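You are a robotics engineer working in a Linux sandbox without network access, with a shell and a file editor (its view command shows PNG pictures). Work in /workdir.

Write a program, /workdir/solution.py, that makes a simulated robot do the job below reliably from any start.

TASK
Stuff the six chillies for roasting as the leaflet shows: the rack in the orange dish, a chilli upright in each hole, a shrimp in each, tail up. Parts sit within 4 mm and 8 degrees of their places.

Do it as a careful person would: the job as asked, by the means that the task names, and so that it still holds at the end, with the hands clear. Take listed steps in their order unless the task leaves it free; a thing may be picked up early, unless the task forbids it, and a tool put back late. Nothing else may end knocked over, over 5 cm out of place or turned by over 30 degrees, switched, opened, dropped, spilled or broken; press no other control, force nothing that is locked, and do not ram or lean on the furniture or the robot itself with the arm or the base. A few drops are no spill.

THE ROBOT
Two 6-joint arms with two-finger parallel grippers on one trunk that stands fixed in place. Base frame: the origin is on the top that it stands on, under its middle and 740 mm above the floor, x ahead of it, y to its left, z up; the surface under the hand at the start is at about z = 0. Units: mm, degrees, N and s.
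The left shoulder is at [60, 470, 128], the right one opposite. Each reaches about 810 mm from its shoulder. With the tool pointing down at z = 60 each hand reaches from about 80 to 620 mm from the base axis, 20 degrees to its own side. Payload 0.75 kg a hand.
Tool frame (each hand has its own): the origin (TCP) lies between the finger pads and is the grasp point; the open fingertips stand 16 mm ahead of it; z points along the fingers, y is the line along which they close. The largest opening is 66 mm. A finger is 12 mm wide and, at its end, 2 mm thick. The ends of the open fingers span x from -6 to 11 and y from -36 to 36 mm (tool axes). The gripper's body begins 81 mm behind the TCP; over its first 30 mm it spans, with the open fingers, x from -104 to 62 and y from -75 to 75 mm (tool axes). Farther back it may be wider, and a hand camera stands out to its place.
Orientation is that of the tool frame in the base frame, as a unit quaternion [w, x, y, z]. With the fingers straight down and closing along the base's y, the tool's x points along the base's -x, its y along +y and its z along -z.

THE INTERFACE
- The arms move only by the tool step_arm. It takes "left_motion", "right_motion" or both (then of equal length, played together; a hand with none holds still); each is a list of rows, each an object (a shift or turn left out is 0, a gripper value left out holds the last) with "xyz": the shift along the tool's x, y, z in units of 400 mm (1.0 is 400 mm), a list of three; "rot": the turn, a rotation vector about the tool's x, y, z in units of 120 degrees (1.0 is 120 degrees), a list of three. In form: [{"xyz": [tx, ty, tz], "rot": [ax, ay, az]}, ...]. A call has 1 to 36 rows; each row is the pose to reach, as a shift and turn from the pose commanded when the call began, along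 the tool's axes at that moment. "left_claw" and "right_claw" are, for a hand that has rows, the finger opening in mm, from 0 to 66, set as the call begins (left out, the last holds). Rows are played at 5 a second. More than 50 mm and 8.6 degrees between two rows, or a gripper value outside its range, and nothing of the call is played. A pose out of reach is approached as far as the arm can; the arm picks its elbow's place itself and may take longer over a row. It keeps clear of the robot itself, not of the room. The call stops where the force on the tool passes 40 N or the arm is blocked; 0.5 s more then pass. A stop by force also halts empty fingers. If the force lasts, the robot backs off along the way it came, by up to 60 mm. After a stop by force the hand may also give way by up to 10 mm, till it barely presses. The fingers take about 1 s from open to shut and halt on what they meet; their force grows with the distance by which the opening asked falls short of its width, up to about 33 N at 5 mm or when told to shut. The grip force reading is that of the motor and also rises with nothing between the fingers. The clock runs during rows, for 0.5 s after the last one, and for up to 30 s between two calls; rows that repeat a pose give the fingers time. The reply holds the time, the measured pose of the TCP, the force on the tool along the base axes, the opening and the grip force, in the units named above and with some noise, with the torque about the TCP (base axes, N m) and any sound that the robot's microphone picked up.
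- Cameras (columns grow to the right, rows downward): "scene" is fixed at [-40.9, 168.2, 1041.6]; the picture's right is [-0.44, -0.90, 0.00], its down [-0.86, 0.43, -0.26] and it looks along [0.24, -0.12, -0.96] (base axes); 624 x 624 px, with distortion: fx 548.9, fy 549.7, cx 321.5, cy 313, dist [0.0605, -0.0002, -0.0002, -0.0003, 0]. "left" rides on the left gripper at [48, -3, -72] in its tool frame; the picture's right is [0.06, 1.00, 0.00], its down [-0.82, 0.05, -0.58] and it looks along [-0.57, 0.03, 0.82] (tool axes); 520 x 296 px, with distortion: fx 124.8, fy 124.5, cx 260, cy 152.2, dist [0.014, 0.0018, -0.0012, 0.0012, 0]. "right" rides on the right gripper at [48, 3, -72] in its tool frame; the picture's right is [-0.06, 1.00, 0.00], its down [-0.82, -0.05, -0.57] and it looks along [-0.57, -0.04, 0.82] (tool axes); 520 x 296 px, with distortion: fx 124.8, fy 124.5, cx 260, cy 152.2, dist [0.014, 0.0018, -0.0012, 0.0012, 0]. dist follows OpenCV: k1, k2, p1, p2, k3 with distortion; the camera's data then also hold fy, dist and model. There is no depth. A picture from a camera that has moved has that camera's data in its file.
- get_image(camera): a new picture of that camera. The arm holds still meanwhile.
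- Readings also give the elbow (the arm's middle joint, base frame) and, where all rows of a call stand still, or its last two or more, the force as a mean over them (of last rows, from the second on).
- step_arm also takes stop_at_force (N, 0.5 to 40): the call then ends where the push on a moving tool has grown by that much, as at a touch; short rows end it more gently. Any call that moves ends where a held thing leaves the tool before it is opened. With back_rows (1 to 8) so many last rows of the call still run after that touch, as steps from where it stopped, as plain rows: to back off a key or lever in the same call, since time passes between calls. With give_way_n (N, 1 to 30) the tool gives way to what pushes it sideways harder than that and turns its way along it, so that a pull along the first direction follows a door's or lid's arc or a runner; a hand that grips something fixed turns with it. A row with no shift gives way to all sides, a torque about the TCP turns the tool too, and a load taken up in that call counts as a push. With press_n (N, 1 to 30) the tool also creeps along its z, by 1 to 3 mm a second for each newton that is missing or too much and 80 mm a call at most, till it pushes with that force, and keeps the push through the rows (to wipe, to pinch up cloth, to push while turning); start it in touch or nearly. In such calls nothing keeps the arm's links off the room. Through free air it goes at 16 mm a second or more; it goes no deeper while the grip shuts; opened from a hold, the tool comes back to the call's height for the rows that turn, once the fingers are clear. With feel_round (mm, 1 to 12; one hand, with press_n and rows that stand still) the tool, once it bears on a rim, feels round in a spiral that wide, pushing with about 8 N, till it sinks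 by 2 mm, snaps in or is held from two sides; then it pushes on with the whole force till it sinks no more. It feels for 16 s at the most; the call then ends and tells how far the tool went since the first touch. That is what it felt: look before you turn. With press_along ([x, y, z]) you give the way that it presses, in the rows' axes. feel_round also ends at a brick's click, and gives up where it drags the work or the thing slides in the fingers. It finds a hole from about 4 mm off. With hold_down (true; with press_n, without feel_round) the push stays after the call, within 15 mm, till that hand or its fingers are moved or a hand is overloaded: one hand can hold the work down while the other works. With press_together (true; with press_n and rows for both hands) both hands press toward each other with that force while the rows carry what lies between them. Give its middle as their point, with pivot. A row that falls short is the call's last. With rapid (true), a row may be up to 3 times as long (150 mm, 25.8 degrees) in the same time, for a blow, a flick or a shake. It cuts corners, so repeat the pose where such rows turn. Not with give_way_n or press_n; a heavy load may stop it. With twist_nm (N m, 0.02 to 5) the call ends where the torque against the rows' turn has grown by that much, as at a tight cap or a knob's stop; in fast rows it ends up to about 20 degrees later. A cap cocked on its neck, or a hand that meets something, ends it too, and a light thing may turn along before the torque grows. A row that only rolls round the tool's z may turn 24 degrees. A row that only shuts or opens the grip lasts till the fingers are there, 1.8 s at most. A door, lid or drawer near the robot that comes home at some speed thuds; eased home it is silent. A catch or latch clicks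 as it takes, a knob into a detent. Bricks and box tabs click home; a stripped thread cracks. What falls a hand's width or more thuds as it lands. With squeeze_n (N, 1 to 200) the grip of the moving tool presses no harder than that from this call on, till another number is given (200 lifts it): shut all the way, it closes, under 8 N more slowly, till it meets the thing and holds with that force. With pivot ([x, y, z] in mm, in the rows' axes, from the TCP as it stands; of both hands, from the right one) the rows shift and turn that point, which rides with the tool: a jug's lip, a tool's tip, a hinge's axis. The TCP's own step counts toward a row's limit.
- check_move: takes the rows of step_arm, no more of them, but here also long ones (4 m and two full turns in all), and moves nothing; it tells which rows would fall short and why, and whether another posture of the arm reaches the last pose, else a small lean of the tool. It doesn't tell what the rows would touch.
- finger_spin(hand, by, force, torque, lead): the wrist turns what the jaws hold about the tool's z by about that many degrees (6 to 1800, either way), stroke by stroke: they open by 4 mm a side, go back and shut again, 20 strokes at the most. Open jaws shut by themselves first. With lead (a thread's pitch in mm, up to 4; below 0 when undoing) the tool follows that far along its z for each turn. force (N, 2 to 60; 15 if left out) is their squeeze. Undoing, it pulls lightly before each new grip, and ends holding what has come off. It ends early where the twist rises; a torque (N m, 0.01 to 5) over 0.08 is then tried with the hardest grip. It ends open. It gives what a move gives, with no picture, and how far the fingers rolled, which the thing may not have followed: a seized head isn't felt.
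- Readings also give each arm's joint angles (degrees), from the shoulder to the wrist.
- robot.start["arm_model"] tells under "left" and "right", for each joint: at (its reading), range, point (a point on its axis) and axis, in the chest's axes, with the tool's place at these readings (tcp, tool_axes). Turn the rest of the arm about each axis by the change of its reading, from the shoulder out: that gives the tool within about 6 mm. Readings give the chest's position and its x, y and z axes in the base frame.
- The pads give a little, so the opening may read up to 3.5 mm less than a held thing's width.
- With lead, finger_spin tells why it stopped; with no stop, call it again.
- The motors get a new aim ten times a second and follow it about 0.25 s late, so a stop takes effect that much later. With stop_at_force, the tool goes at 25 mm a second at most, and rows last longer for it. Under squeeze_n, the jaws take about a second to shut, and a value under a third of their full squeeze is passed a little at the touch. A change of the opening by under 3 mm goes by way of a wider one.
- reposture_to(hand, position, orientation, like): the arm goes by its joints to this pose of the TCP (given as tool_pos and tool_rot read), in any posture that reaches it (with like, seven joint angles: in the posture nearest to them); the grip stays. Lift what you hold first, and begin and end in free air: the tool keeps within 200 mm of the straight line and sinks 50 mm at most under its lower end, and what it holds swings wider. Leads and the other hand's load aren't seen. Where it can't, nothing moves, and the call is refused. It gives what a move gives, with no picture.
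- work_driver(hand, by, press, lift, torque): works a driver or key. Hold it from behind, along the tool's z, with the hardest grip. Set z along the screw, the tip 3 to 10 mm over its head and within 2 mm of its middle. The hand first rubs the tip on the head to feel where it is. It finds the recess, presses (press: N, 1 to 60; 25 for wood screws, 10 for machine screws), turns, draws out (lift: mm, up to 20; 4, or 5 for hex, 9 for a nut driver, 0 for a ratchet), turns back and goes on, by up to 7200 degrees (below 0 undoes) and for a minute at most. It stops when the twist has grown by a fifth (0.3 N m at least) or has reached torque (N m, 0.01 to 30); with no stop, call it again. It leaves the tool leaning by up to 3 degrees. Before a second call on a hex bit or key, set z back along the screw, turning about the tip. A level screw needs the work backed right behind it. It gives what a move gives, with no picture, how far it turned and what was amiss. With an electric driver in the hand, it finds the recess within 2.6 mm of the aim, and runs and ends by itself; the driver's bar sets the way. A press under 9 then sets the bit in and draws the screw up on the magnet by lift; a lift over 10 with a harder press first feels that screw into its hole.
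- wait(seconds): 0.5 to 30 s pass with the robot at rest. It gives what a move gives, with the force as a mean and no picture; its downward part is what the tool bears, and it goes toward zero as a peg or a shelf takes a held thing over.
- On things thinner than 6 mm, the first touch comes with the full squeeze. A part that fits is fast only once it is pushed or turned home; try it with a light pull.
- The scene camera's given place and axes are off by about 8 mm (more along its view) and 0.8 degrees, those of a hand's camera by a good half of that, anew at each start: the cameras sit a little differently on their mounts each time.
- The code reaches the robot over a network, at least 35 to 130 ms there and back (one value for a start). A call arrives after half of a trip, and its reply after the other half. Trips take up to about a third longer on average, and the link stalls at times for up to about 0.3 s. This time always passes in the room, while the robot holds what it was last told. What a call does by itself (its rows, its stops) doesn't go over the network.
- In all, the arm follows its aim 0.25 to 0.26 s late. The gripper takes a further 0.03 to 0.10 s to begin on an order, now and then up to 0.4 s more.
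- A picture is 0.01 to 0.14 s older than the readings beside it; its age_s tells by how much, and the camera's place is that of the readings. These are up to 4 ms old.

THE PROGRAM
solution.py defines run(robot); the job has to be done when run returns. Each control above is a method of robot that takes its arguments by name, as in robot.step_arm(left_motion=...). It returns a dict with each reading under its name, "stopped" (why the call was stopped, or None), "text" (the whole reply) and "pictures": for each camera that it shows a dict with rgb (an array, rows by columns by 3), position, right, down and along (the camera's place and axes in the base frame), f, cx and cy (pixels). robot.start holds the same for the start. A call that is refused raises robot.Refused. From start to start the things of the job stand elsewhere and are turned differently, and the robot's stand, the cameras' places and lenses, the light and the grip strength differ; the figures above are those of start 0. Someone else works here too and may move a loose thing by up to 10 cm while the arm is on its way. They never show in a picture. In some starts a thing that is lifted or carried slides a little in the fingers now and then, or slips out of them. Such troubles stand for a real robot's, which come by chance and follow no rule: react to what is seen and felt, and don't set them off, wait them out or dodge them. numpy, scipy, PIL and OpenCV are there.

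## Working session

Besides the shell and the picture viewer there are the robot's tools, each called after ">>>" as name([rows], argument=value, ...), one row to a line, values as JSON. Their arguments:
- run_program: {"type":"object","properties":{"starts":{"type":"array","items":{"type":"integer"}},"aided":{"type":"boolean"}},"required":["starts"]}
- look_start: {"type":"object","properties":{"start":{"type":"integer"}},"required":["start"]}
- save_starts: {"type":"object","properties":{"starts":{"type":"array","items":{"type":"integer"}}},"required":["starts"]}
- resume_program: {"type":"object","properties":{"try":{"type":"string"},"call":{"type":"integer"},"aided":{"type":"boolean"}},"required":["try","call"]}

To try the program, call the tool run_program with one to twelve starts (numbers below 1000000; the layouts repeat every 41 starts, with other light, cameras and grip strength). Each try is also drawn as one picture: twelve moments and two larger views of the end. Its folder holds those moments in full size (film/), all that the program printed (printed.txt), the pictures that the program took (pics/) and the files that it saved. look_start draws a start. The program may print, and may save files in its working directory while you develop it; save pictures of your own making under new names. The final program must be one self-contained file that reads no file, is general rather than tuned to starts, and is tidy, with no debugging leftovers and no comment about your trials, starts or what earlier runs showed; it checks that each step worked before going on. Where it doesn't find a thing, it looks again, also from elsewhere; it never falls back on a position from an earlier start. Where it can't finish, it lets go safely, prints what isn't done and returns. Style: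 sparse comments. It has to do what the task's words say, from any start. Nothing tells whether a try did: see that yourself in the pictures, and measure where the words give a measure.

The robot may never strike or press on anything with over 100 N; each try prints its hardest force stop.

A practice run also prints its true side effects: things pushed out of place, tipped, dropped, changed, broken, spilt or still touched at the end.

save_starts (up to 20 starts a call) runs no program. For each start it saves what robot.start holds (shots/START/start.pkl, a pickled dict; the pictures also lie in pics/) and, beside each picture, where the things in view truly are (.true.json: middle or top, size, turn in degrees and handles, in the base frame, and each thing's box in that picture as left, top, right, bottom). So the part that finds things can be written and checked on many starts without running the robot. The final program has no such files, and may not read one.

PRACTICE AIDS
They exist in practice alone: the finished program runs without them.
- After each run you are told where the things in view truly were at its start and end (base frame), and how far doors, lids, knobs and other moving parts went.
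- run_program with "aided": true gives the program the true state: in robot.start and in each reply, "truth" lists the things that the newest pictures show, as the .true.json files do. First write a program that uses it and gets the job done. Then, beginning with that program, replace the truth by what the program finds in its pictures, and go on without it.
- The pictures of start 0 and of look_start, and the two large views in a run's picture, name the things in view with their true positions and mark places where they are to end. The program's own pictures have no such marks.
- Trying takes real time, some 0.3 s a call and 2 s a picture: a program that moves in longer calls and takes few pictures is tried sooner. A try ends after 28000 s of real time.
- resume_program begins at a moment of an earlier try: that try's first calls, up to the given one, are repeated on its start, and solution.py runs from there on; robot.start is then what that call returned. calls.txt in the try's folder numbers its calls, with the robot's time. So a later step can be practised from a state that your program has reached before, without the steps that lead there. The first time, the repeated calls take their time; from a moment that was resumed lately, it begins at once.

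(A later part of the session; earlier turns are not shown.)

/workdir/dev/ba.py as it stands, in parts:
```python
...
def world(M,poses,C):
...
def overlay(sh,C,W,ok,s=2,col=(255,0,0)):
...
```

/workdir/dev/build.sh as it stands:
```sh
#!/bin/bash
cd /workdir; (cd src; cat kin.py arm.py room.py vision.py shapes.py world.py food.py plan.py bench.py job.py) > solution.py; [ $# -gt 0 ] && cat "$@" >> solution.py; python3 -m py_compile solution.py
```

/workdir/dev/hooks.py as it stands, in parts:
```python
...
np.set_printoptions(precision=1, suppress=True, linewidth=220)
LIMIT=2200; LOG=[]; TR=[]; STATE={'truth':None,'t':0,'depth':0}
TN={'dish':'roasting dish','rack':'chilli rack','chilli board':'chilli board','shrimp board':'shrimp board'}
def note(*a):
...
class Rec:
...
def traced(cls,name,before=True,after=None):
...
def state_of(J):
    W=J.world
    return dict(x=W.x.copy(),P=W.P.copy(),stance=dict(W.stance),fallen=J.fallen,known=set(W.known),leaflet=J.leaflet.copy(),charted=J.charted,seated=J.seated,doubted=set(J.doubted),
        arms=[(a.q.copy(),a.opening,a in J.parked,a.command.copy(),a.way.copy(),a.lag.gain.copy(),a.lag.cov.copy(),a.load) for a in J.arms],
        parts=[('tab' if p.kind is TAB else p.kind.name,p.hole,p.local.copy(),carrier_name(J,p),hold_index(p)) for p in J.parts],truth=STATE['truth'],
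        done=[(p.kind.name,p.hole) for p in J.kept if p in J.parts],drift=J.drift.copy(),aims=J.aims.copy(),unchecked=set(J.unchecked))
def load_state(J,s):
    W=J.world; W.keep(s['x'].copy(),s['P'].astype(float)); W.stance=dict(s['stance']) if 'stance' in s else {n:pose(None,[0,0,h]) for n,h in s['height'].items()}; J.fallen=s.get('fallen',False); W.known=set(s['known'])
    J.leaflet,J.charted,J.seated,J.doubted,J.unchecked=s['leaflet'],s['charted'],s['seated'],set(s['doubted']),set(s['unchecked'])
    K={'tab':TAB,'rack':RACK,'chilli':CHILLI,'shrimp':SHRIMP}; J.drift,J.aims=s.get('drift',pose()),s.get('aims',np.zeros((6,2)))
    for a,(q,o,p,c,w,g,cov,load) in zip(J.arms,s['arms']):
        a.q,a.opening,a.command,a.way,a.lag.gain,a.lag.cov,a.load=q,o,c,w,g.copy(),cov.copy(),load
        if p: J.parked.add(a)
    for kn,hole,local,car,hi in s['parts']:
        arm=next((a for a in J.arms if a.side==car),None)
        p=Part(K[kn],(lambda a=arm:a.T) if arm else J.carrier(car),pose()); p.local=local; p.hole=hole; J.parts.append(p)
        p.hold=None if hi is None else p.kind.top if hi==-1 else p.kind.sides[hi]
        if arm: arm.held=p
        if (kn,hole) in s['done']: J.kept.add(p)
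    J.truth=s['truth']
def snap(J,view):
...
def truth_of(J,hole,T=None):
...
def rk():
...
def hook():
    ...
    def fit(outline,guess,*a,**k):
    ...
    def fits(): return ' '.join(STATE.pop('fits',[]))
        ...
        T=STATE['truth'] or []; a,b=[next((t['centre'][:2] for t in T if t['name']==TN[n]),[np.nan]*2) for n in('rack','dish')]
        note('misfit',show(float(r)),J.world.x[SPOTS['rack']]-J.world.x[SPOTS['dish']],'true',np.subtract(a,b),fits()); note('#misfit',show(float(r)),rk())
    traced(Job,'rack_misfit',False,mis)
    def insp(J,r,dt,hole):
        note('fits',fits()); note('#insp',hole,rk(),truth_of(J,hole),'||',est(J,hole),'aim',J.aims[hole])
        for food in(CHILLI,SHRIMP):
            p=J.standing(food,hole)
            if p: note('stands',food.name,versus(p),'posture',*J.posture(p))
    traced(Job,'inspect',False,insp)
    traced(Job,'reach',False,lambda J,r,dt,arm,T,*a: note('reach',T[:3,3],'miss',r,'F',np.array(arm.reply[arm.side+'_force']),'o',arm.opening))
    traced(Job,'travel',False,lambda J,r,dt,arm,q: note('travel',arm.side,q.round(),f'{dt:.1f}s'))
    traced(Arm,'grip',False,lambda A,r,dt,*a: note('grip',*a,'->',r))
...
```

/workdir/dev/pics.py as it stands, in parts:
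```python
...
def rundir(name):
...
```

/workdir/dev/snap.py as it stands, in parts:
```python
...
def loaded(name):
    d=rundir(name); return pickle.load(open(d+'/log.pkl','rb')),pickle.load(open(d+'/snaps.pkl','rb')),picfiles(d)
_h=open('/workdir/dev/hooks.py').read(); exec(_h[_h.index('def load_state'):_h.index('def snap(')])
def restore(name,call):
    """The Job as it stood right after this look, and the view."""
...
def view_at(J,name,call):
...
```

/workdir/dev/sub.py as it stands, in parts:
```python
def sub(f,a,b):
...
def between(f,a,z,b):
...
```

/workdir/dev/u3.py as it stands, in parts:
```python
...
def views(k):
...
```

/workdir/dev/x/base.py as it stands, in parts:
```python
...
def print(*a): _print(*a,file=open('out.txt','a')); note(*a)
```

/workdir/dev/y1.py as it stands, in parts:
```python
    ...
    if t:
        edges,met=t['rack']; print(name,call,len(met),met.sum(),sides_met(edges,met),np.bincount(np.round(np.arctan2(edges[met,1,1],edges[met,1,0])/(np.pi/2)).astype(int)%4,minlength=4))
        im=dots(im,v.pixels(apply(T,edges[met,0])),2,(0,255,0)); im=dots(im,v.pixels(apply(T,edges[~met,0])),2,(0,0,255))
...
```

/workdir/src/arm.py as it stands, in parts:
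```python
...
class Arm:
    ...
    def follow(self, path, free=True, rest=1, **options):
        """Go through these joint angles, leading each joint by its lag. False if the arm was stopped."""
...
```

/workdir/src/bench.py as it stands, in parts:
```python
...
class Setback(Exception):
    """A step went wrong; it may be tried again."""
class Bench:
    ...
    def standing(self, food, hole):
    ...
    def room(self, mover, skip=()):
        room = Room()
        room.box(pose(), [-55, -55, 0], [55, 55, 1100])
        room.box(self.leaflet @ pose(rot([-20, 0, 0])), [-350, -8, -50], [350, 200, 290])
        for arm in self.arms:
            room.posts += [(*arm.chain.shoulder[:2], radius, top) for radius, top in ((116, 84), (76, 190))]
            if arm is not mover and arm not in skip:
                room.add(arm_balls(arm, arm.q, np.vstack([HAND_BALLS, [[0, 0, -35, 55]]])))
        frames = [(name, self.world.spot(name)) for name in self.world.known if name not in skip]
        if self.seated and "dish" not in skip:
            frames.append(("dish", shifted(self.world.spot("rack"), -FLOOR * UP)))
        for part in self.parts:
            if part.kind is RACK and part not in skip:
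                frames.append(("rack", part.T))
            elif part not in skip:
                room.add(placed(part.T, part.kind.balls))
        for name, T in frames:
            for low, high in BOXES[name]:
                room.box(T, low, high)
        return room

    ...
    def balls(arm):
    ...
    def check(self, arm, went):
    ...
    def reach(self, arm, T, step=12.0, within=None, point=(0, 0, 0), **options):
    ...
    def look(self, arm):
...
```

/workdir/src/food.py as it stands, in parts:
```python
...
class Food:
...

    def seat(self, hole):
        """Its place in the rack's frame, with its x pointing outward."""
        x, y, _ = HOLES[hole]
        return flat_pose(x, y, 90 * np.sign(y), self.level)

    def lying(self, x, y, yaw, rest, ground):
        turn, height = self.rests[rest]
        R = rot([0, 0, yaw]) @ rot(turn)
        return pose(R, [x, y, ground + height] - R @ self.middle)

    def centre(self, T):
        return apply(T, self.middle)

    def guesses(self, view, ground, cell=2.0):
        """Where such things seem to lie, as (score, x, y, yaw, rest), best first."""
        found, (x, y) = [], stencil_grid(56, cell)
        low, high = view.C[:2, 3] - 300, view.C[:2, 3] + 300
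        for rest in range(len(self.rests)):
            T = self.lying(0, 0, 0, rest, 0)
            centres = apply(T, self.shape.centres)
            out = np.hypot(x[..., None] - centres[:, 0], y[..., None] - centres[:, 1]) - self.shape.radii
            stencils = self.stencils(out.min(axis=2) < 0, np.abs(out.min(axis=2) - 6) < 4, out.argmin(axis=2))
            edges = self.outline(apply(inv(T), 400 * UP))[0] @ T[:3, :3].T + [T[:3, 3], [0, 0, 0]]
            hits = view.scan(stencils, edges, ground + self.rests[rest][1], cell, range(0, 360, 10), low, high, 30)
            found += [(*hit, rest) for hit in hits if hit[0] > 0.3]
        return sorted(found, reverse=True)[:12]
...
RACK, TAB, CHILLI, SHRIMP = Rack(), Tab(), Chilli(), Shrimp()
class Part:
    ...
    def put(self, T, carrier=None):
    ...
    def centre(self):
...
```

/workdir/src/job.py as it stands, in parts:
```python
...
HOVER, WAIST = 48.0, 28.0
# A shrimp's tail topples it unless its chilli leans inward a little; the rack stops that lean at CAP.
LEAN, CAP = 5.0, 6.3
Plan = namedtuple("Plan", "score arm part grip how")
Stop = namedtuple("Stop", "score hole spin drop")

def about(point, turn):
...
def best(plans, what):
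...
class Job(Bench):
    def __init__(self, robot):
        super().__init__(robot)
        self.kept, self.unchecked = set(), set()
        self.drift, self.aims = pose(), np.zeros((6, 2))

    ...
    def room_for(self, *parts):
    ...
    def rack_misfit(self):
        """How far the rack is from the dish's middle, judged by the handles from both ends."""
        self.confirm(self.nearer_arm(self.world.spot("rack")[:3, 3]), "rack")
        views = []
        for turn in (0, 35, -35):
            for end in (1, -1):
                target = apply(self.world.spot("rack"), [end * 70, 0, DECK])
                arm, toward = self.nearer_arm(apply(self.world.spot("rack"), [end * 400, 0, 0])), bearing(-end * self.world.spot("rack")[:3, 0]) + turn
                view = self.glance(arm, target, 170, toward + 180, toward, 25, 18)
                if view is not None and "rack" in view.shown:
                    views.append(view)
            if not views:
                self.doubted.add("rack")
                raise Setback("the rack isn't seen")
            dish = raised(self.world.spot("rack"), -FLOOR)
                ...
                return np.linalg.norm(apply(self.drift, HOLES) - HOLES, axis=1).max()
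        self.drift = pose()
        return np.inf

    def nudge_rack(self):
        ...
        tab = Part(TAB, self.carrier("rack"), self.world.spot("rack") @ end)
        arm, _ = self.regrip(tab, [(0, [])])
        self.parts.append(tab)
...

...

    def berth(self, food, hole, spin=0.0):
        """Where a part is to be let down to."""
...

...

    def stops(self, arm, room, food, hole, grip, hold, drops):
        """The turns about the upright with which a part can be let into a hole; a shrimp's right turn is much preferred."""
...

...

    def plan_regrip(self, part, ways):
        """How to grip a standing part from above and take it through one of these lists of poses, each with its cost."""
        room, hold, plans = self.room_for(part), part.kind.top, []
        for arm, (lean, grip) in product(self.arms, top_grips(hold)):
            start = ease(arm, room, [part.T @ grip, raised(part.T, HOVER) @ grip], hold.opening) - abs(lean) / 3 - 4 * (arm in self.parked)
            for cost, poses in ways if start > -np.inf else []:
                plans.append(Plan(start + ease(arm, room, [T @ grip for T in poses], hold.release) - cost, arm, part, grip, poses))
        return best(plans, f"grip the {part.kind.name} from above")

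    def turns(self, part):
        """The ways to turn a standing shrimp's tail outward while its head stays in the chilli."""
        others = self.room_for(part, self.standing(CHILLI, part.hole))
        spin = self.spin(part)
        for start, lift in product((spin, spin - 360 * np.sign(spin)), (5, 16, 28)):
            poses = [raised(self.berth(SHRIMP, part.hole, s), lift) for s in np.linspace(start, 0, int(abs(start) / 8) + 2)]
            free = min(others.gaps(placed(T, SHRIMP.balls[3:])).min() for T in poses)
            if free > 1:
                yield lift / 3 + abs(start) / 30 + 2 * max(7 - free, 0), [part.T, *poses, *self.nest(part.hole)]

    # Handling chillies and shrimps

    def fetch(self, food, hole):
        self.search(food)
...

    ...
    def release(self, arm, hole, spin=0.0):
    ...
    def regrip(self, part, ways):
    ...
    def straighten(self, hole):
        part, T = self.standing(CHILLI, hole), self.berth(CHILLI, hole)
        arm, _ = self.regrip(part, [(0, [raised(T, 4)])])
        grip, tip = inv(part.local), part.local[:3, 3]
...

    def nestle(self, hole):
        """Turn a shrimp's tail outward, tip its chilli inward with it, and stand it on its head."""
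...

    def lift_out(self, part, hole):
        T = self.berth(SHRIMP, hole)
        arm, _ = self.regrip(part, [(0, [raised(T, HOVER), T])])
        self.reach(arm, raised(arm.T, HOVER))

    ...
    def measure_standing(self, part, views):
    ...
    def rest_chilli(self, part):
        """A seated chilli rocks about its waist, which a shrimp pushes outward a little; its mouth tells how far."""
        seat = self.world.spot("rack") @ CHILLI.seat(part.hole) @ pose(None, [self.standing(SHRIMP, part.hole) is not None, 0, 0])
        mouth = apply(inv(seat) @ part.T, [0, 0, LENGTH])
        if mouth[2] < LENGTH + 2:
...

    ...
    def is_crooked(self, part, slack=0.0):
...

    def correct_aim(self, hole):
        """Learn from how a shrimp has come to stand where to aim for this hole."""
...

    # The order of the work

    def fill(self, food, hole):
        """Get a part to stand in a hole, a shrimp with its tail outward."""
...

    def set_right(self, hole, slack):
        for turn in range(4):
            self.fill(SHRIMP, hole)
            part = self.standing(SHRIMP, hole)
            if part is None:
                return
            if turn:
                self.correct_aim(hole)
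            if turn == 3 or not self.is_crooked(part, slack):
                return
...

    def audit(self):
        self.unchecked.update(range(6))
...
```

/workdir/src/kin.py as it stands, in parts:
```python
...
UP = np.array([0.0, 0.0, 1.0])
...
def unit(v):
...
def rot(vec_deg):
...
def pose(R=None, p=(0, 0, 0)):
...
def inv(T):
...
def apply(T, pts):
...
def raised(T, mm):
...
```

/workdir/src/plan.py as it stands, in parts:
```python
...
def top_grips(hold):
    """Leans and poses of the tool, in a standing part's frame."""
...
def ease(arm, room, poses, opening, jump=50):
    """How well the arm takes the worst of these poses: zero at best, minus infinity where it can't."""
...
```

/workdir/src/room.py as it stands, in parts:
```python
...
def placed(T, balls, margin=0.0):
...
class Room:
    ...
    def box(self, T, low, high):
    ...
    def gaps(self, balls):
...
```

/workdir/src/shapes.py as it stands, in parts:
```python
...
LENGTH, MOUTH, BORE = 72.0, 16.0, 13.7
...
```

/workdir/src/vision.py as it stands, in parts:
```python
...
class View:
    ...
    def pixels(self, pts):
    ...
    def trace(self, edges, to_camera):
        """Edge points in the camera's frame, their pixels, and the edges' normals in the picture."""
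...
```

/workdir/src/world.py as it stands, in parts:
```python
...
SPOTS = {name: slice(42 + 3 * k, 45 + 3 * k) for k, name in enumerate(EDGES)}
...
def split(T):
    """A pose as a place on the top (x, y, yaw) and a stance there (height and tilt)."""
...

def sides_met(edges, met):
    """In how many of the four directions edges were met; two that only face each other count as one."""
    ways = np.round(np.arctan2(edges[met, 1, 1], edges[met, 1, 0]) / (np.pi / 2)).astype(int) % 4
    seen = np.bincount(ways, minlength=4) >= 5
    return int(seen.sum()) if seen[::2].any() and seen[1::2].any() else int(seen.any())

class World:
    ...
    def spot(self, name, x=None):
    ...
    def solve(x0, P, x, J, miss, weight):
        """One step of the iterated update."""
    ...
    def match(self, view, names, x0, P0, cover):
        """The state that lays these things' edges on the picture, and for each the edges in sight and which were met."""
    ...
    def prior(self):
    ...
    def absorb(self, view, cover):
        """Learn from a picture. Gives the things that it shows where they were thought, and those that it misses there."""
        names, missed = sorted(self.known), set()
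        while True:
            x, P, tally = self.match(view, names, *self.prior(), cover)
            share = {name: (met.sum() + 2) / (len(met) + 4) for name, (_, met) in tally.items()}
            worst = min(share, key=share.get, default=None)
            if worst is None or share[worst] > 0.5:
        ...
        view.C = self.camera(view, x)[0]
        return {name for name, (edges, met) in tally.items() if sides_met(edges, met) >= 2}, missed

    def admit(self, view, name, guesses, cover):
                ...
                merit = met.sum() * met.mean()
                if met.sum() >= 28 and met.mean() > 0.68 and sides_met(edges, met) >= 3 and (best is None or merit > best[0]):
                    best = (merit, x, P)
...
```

View /tmp/o.png

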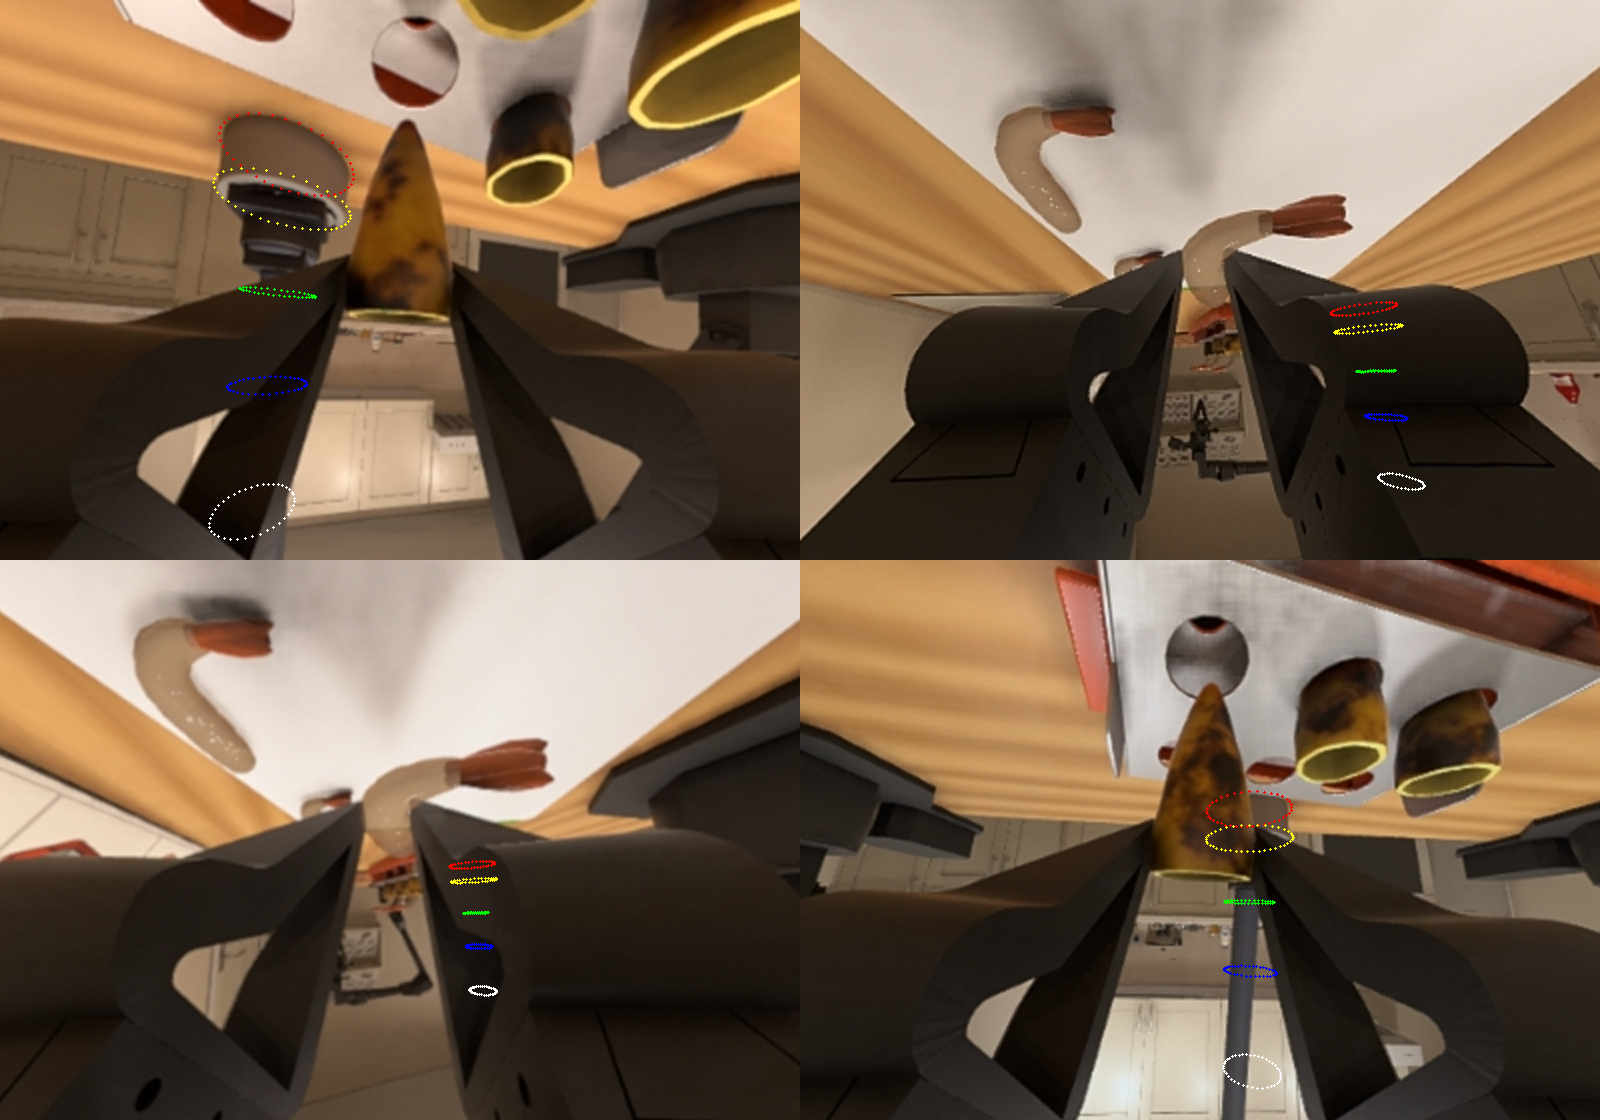

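```bash
cd /workdir; cat > /tmp/ed.py <<'E'
exec(open('/workdir/dev/sub.py').read())
sub('bench.py','''        room.box(pose(), [-55, -55, 0], [55, 55, 1100])
''','''        room.posts += [(0, 0, radius, top) for radius, top in ((62, 50), (48, 130), (32, 1100))]
''')
sub('world.py','''    seen = np.bincount(ways, minlength=4) >= 5
''','''    seen = np.bincount(ways, minlength=4) >= least
''')
sub('world.py','def sides_met(edges, met):','def sides_met(edges, met, least):')
sub('world.py','sides_met(edges, met) >= 2}','sides_met(edges, met, 3) >= 2}')
sub('world.py','sides_met(edges, met) >= 3 and','sides_met(edges, met, 5) >= 3 and')
between('world.py','''        names, missed = sorted(self.known), set()
''','''            worst = min''','''        def attempt(x, P):
            x, P, tally = self.match(view, names, x, P, cover)
            return x, P, tally, {name: (met.sum() + 2) / (len(met) + 4) for name, (_, met) in tally.items()}

        names, missed = sorted(self.known), set()
        while True:
            x, P, tally, share = attempt(*self.prior())
            if share.get("rack", 1) < 0.72:
                start, loose = self.prior()
                loose[SPOTS["rack"], SPOTS["rack"]] += np.diag([3, 3, 2.0]) ** 2
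                nudged = attempt(start, loose)
                if nudged[3].get("rack", 0) > max(share["rack"] + 0.12, 0.65):
                    x, P, tally, share = nudged
''')
sub('job.py','''LEAN, CAP = 5.0, 6.3
''','''LEAN, CAP = 5.0, 6.3
TIPPED = np.array([-3.9, 0.0])
''')
sub('job.py','self.drift, self.aims = pose(), np.zeros((6, 2))','self.drift = pose()')
between('job.py','''    def berth(self''','''    def stops(''','''    def seat(self, hole):
        return self.world.spot("rack") @ CHILLI.seat(hole)

    def berth(self, food, hole, spin=0.0):
        """Where a part is to be let down to."""
        if food is CHILLI:
            return self.seat(hole) @ about([0, 0, WAIST], [0, -LEAN, 0]) @ pose(rot([0, 0, spin]))
        return self.standing(CHILLI, hole).T @ pose(rot([0, 0, spin]), [0, 0, food.level])

    def nest(self, hole, spin=0.0):
        """A shrimp's pose in a chilli that leans as it should."""
        return self.berth(CHILLI, hole, spin) @ pose(None, [0, 0, SHRIMP.level])

    def tipping(self, hole, point):
        """The pose of a lifted shrimp that passes through this point of the mouth's plane."""
        head = np.array([-0.5, 0, SHRIMP.level + 5])
        return self.seat(hole) @ pose(rot(np.degrees(np.cross(UP, unit([*point, LENGTH] - head)))), head)

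    def perch(self, hole):
        """Where on its chilli's floor a shrimp makes up for some of the lean, and of the rack's drift."""
        T, seat = self.berth(SHRIMP, hole), SHRIMP.seat(hole)
        shift = SHRIMP.centre(inv(self.world.spot("rack") @ seat) @ T) - SHRIMP.middle + (inv(seat) @ self.drift @ seat)[:3, 3] / 2
        return T @ pose(None, [*np.clip([-2, 0] - shift[:2], [0, -1.5], [1.7, 1.5]), 0])

''')
between('job.py','''    def turns(self''','''    # Handling chillies''','''    def turns(self, part):
        """The ways to turn a standing shrimp's tail outward, or at a cost halfway, while its head stays in the chilli."""
        hole, spin = part.hole, self.spin(part)
        others = self.room_for(part, self.standing(CHILLI, hole))
        for start, lift in product((spin, spin - 360 * np.sign(spin)), (5, 16, 28)):
            for end in (0, spin / 2) if start == spin and abs(spin) > 40 else (0,):
                poses = [raised(self.nest(hole, s), lift) for s in np.linspace(start, end, int(abs(start - end) / 8) + 2)]
                free = min(others.gaps(placed(T, SHRIMP.balls[3:])).min() for T in poses)
                last = [] if end else [self.tipping(hole, [-9, 0])]
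                if free > 1:
                    yield lift / 3 + abs(start) / 30 + 2 * max(7 - free, 0) + 60 * bool(end), (poses, end), [part.T, *poses, *last, self.nest(hole, end)]

''')
between('job.py','''    def plan_regrip(''','''    def turns(''','''    def plan_regrip(self, part, ways):
        """How to grip a standing part from above for one of these ways, each with its cost and the poses that it takes."""
        room, hold, plans = self.room_for(part), part.kind.top, []
        for arm, (lean, grip) in product(self.arms, top_grips(hold)):
            start = ease(arm, room, [part.T @ grip, raised(part.T, HOVER) @ grip], hold.opening) - abs(lean) / 3 - 4 * (arm in self.parked)
            for cost, way, poses in ways if start > -np.inf else []:
                plans.append(Plan(start + ease(arm, room, [T @ grip for T in poses], hold.release) - cost, arm, part, grip, way))
        return best(plans, f"grip the {part.kind.name} from above")

''')
sub('job.py','self.regrip(tab, [(0, [])])','self.regrip(tab, [(0, None, [])])')
sub('job.py','self.regrip(part, [(0, [raised(T, 4)])])','self.regrip(part, [(0, None, [raised(T, 4)])])')
sub('job.py','self.regrip(part, [(0, [raised(T, HOVER), T])])','self.regrip(part, [(0, None, [raised(T, HOVER), T])])')
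between('job.py','''    def nestle(self''','''    def lift_out(''','''    def sight_mouth(self, arm, hole):
        """Where a chilli's mouth lies against its hole, as seen from the hand that holds its shrimp."""
        part, view = self.standing(CHILLI, hole), self.look(arm)
        T, hides = self.seat(hole) @ about([0, 0, WAIST], [0, -2.5, 0]), self.room(arm, [part]).hides
        for search in (True, False):
            found = fit(CHILLI.outline, T, T @ pose(None, [0, 0, WAIST]), [3, 3, 0.01, 0.4, 0.4, 0.1], [(view, hides)], CHILLI.colour, search)
            T = found.T
        part.put(T)
        self.rest_chilli(part)
        return apply(inv(self.seat(hole)) @ part.T, [0, 0, LENGTH])[:2]

    def tip_chilli(self, arm, hole):
        """Push a chilli's mouth inward with its shrimp's back, in small steps: a push past CAP would slide the rack."""
        local, aim, way = arm.held.local, None, None
        for pushes in range(7):
            self.reach(arm, raised(self.nest(hole), 4) @ pose(None, [1, 0, 0]) @ inv(local), 3, 1.0, local[:3, 3])
            miss = TIPPED - self.sight_mouth(arm, hole)
            if pushes == 6 or miss[0] > -0.5 and abs(miss[1]) < 1.8:
                return
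            aim = TIPPED + [1.2, 0] if aim is None else aim + way * np.clip(0.8 * way @ miss, -1, 1.5)
            way = unit(miss - [1, 0])
            self.reach(arm, self.tipping(hole, aim + 5.5 * way) @ inv(local), 2, 0.5, apply(local, [0, 0, 33]), free=False)

    def nestle(self, hole):
        """Turn a shrimp's tail outward, tip its chilli inward, and stand the shrimp on its head."""
        part = self.standing(SHRIMP, hole)
        arm, (poses, spin) = self.regrip(part, list(self.turns(part)))
        grip, head = inv(part.local), part.local[:3, 3]
        self.reach(arm, poses[0] @ grip, 6, 1.5, head)
        path = [arm.solve(T @ grip, 1.0) for T in poses[1:]]
        if any(q is None for q in path):
            raise Setback(f"the {arm.side} arm doesn't reach")
        self.check(arm, arm.follow(path))
        if not spin:
            self.tip_chilli(arm, hole)
        T = self.nest(hole, spin) if spin else self.perch(hole)
        self.reach(arm, raised(T, 3) @ grip, 3, 0.6, head)
        self.reach(arm, raised(T, 0.6) @ grip, 2, free=False)
        self.release(arm, hole, spin)

''')
sub('job.py','''        """A seated chilli rocks about its waist, which a shrimp pushes outward a little; its mouth tells how far."""
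        seat = self.world.spot("rack") @ CHILLI.seat(part.hole) @ pose(None, [self.standing(SHRIMP, part.hole) is not None, 0, 0])
''','''        """A seated chilli rocks about its waist; its mouth tells how far."""
        seat = self.seat(part.hole)
''')
between('job.py','''    def correct_aim(''','''    # The order of the work''','')
between('job.py','''    def set_right(''','''    def audit(''','''    def set_right(self, hole, slack):
        for turn in range(4):
            self.fill(SHRIMP, hole)
            part = self.standing(SHRIMP, hole)
            if part is None or turn == 3 or not self.is_crooked(part, slack):
                return
            self.nestle(hole)

''')
H='/workdir/dev/hooks.py'
sub(H,',aims=J.aims.copy()','')
sub(H,"J.drift,J.aims=s.get('drift',pose()),s.get('aims',np.zeros((6,2)))","J.drift=s.get('drift',pose())")
sub(H,",'aim',J.aims[hole])",")")
sub(H,"    traced(Job,'inspect',False,insp)\n","    traced(Job,'inspect',False,insp)\n    traced(Job,'sight_mouth',False,lambda J,r,dt,arm,hole: note('#mouth',hole,rk(),truth_of(J,hole),'||',r,fits(),'rack' in J.views[arm].shown))\n")
sub(H,"LIMIT=2200","LIMIT=1100")
E
python3 /tmp/ed.py && dev/build.sh dev/hooks.py && export OMP_NUM_THREADS=1 && sed -i 's/sides_met(edges,met)/sides_met(edges,met,3)/' dev/y1.py && cat > dev/y4.py <<'E'
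exec(open('/workdir/dev/snap.py').read())
for name,call in (('027_10',171),('027_10',173),('027_11',526),('027_11',1952+1),('027_11',1963),('027_13',533),('027_10',730),('027_10',758),('027_10',786),('027_10',1087),('027_13',1705),('027_13',1786),('027_13',1816)):
    try: J,v=restore(name,call)
    except KeyError: print('no',call); continue
    x=J.world.x[SPOTS['rack']].copy()
    print(name,call,J.world.absorb(v,lambda n:J.room(v.arm,[n])),J.world.x[SPOTS['rack']]-x)
E
python3 dev/y4.py; (python3 dev/w1.py /tmp/a.pkl 027_4 027_8 027_10 & python3 dev/w1.py /tmp/b.pkl 027_6 027_11 027_13; wait; python3 dev/w2.py)
```

```text
027_10 171 ({'rack', 'shrimp board'}, set()) [0.04 0.09 0.03]
027_10 173 ({'rack', 'shrimp board'}, set()) [-0.01 -0.01  0.01]
027_11 526 ({'rack', 'shrimp board'}, set()) [-0.03 -0.01  0.01]
027_11 1953 ({'rack', 'shrimp board', 'chilli board'}, set()) [ 2.09 -1.64  1.75]
027_11 1963 ({'rack', 'shrimp board'}, set()) [ 2.27 -1.37  1.74]
027_13 533 ({'rack', 'shrimp board'}, set()) [ 0.02 -0.03  0.  ]
027_10 730 (set(), set()) [-0.   -0.01 -0.01]
027_10 758 ({'rack'}, set()) [-0.01 -0.01  0.  ]
027_10 786 ({'rack'}, set()) [-0.01 -0.01  0.  ]
027_10 1087 ({'rack', 'shrimp board'}, set()) [ 0.01 -0.07 -0.  ]
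027_13 1705 ({'rack', 'shrimp board'}, set()) [0.03 0.02 0.01]
027_13 1786 ({'rack', 'shrimp board'}, set()) [ 0.03 -0.01  0.04]
027_13 1816 ({'rack', 'shrimp board'}, set()) [ 0.   -0.08 -0.01]
587 bad 24 mean [-0.04, 0.08, -0.13, 0.05, 0.4] sd [0.7, 0.68, 0.6, 1.0, 1.33] q pct [0.64, 0.71, 0.75, 0.79, 0.83] dt 0.18
red [0.  0.  0.  0.  0.  0.  0.  0.  0.  0.1 0.5 0.7 0.8 0.9 0.9 0.9 0.8 0.2 0.1 0. ]
027_8 484 1 [-4.9  2.2  2.9  2.7  7.4] q0.67 n 76 head [10.8 -2.  -3. ] tilt 10 z 67.0
027_8 586 0 [-2.3 -0.6 -0.4  0.2  2.6] q0.79 n 96 head [0.2 1.3 1.1] tilt 6 z 68.0
027_8 607 1 [-4.9 -0.   0.3  1.2  0.8] q0.69 n 93 head [-5.7 -3.9  2.1] tilt 11 z 68.0
027_8 628 1 [-5.9 -1.3 -0.2 -1.6 -2.1] q0.67 n 91 head [-3.1  0.8  0.1] tilt 10 z 67.0
027_8 1617 4 [0.6 2.5 2.2 5.1 2.4] q0.79 n 80 head [3.1 0.6 1.9] tilt 4 z 71.0
027_8 2171 2 [ 0.6 -0.9 -2.4  0.5  3.7] q0.82 n 92 head [ 1.6  1.7 -0.5] tilt 4 z 69.0
027_8 2183 5 [-1.   1.  -2.7  1.8  3.6] q0.80 n 97 head [-0.  -2.9 -0. ] tilt 8 z 68.0
027_10 748 3 [-1.1  1.1  0.6 -2.5  5.2] q0.85 n 86 head [-2.9  3.7  3.1] tilt 13 z 69.0
027_10 1085 4 [-0.9  2.4  0.6  0.2 -1.8] q0.79 n 97 head [1.9 3.2 1. ] tilt 5 z 69.0
027_10 2174 3 [ 0.1  0.5  0.   1.2 -4.8] q0.73 n 81 head [ 5.9  0.  -0.4] tilt 8 z 68.0
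027_11 429 5 [-0.7  2.7  0.   0.4 -0. ] q0.79 n 97 head [-2.5  0.2  1.6] tilt 18 z 73.0
027_11 457 5 [-1.3  1.3 -2.6 -0.8  1.2] q0.81 n 85 head [ 0.8  0.1 -2.1] tilt 6 z 69.0
027_11 565 2 [ 0.   0.2 -2.   1.4 -4.9] q0.83 n 88 head [ 3.7 -0.8 -2. ] tilt 10 z 68.0
027_11 1160 5 [-0.7 -2.3  1.7  1.4  0.4] q0.80 n 75 head [ 1.3 -3.8  2.2] tilt 3 z 71.0
027_11 1922 5 [-0.1 -1.  -0.3 -1.5 -5.8] q0.78 n 79 head [ 4.5 -2.4 -1.4] tilt 8 z 68.0
027_11 1961 5 [-3.3  1.3  0.2  0.3 -0.7] q0.85 n 41 head [-1.1 -0.1 -0.2] tilt 8 z 69.0
027_11 2009 2 [-6.3  2.8  3.5  1.5  2.1] q0.65 n 91 head [-4.4  5.2  4.5] tilt 11 z 66.0
027_13 402 4 [ 2.3 -3.3 -3.4  1.6  1.1] q0.78 n 89 head [ 2.  -1.8 -0.7] tilt 13 z 69.0
027_13 590 0 [-2.7  0.6 -0.4  0.2  0.9] q0.84 n 90 head [ 1.   2.2 -0. ] tilt 3 z 71.0
027_13 698 2 [-3.4 -0.1 -0.7 -0.4 -1.8] q0.86 n 90 head [ 0.7  2.3 -0.6] tilt 4 z 69.0
027_13 968 3 [0.7 2.7 0.2 1.8 1.3] q0.78 n 83 head [2.8 2.6 1.3] tilt 8 z 68.0
027_13 1154 2 [-2.4  0.4 -0.4 -0.2  0.7] q0.84 n 89 head [ 0.8  0.4 -0.2] tilt 4 z 71.0
027_13 2122 3 [-3.  -1.  -3.2 -1.8 -1.6] q0.67 n 75 head [-1.3 -1.8 -3.3] tilt 9 z 67.0
027_13 2144 3 [-0.4 -2.3  2.2 -0.1  4.2] q0.78 n 77 head [ 2.2 -3.2  2.1] tilt 4 z 71.0
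```

```bash
cd /workdir; cat > dev/y5.py <<'E'
exec(open('/workdir/dev/stand_data.py').read())
want=[a.split(':') for a in sys.argv[1:]]; ims=[]
for name in dict.fromkeys(w[0] for w in want):
  calls_w={int(w[1]) for w in want if w[0]==name}
  tr=open(rundir(name)+'/trace.txt').read().split('\n'); S=loaded(name)[1]
  for l in tr:
    w=l.split()
    if len(w)>3 and w[2]=='inspect': begin,hole=int(w[0]),int(w[3])
    if len(w)>2 and w[2]=='fits' and int(w[0]) in calls_w:
        calls=[k for k in sorted(S) if begin<k<=int(w[0]) and 'rack' in S[k]['view'][3]]
        J,_=restore(name,calls[-1]); views=[view_at(J,name,k) for k in calls][:2]; p=J.standing(SHRIMP,hole)
        f=J.measure_standing(p,views); print(name,w[0],hole,f.quality)
        for v in views:
            im=overlay(v,SHRIMP,f.T,5,(255,0,0)); c=(v.pixels(SHRIMP.centre(f.T)+[0,0,15])*5).astype(int)
            im=cv2.copyMakeBorder(im,200,200,200,200,cv2.BORDER_CONSTANT); ims.append(im[c[1]:c[1]+400,c[0]:c[0]+400])
while len(ims)%4: ims.append(0*ims[0])
cv2.imwrite('/tmp/o.png',np.vstack([np.hstack(ims[i:i+4]) for i in range(0,len(ims),4)]))
E
export OMP_NUM_THREADS=1; python3 dev/y5.py 027_8:607 027_8:586 027_8:2171 027_13:402 027_13:698 027_13:1154
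```

```text
027_8 586 0 0.7916666666666666
027_8 607 1 0.6881720430107527
027_8 2171 2 0.8152173913043478
027_13 402 4 0.7752808988764045
027_13 698 2 0.8555555555555555
027_13 1154 2 0.8426966292134831
```

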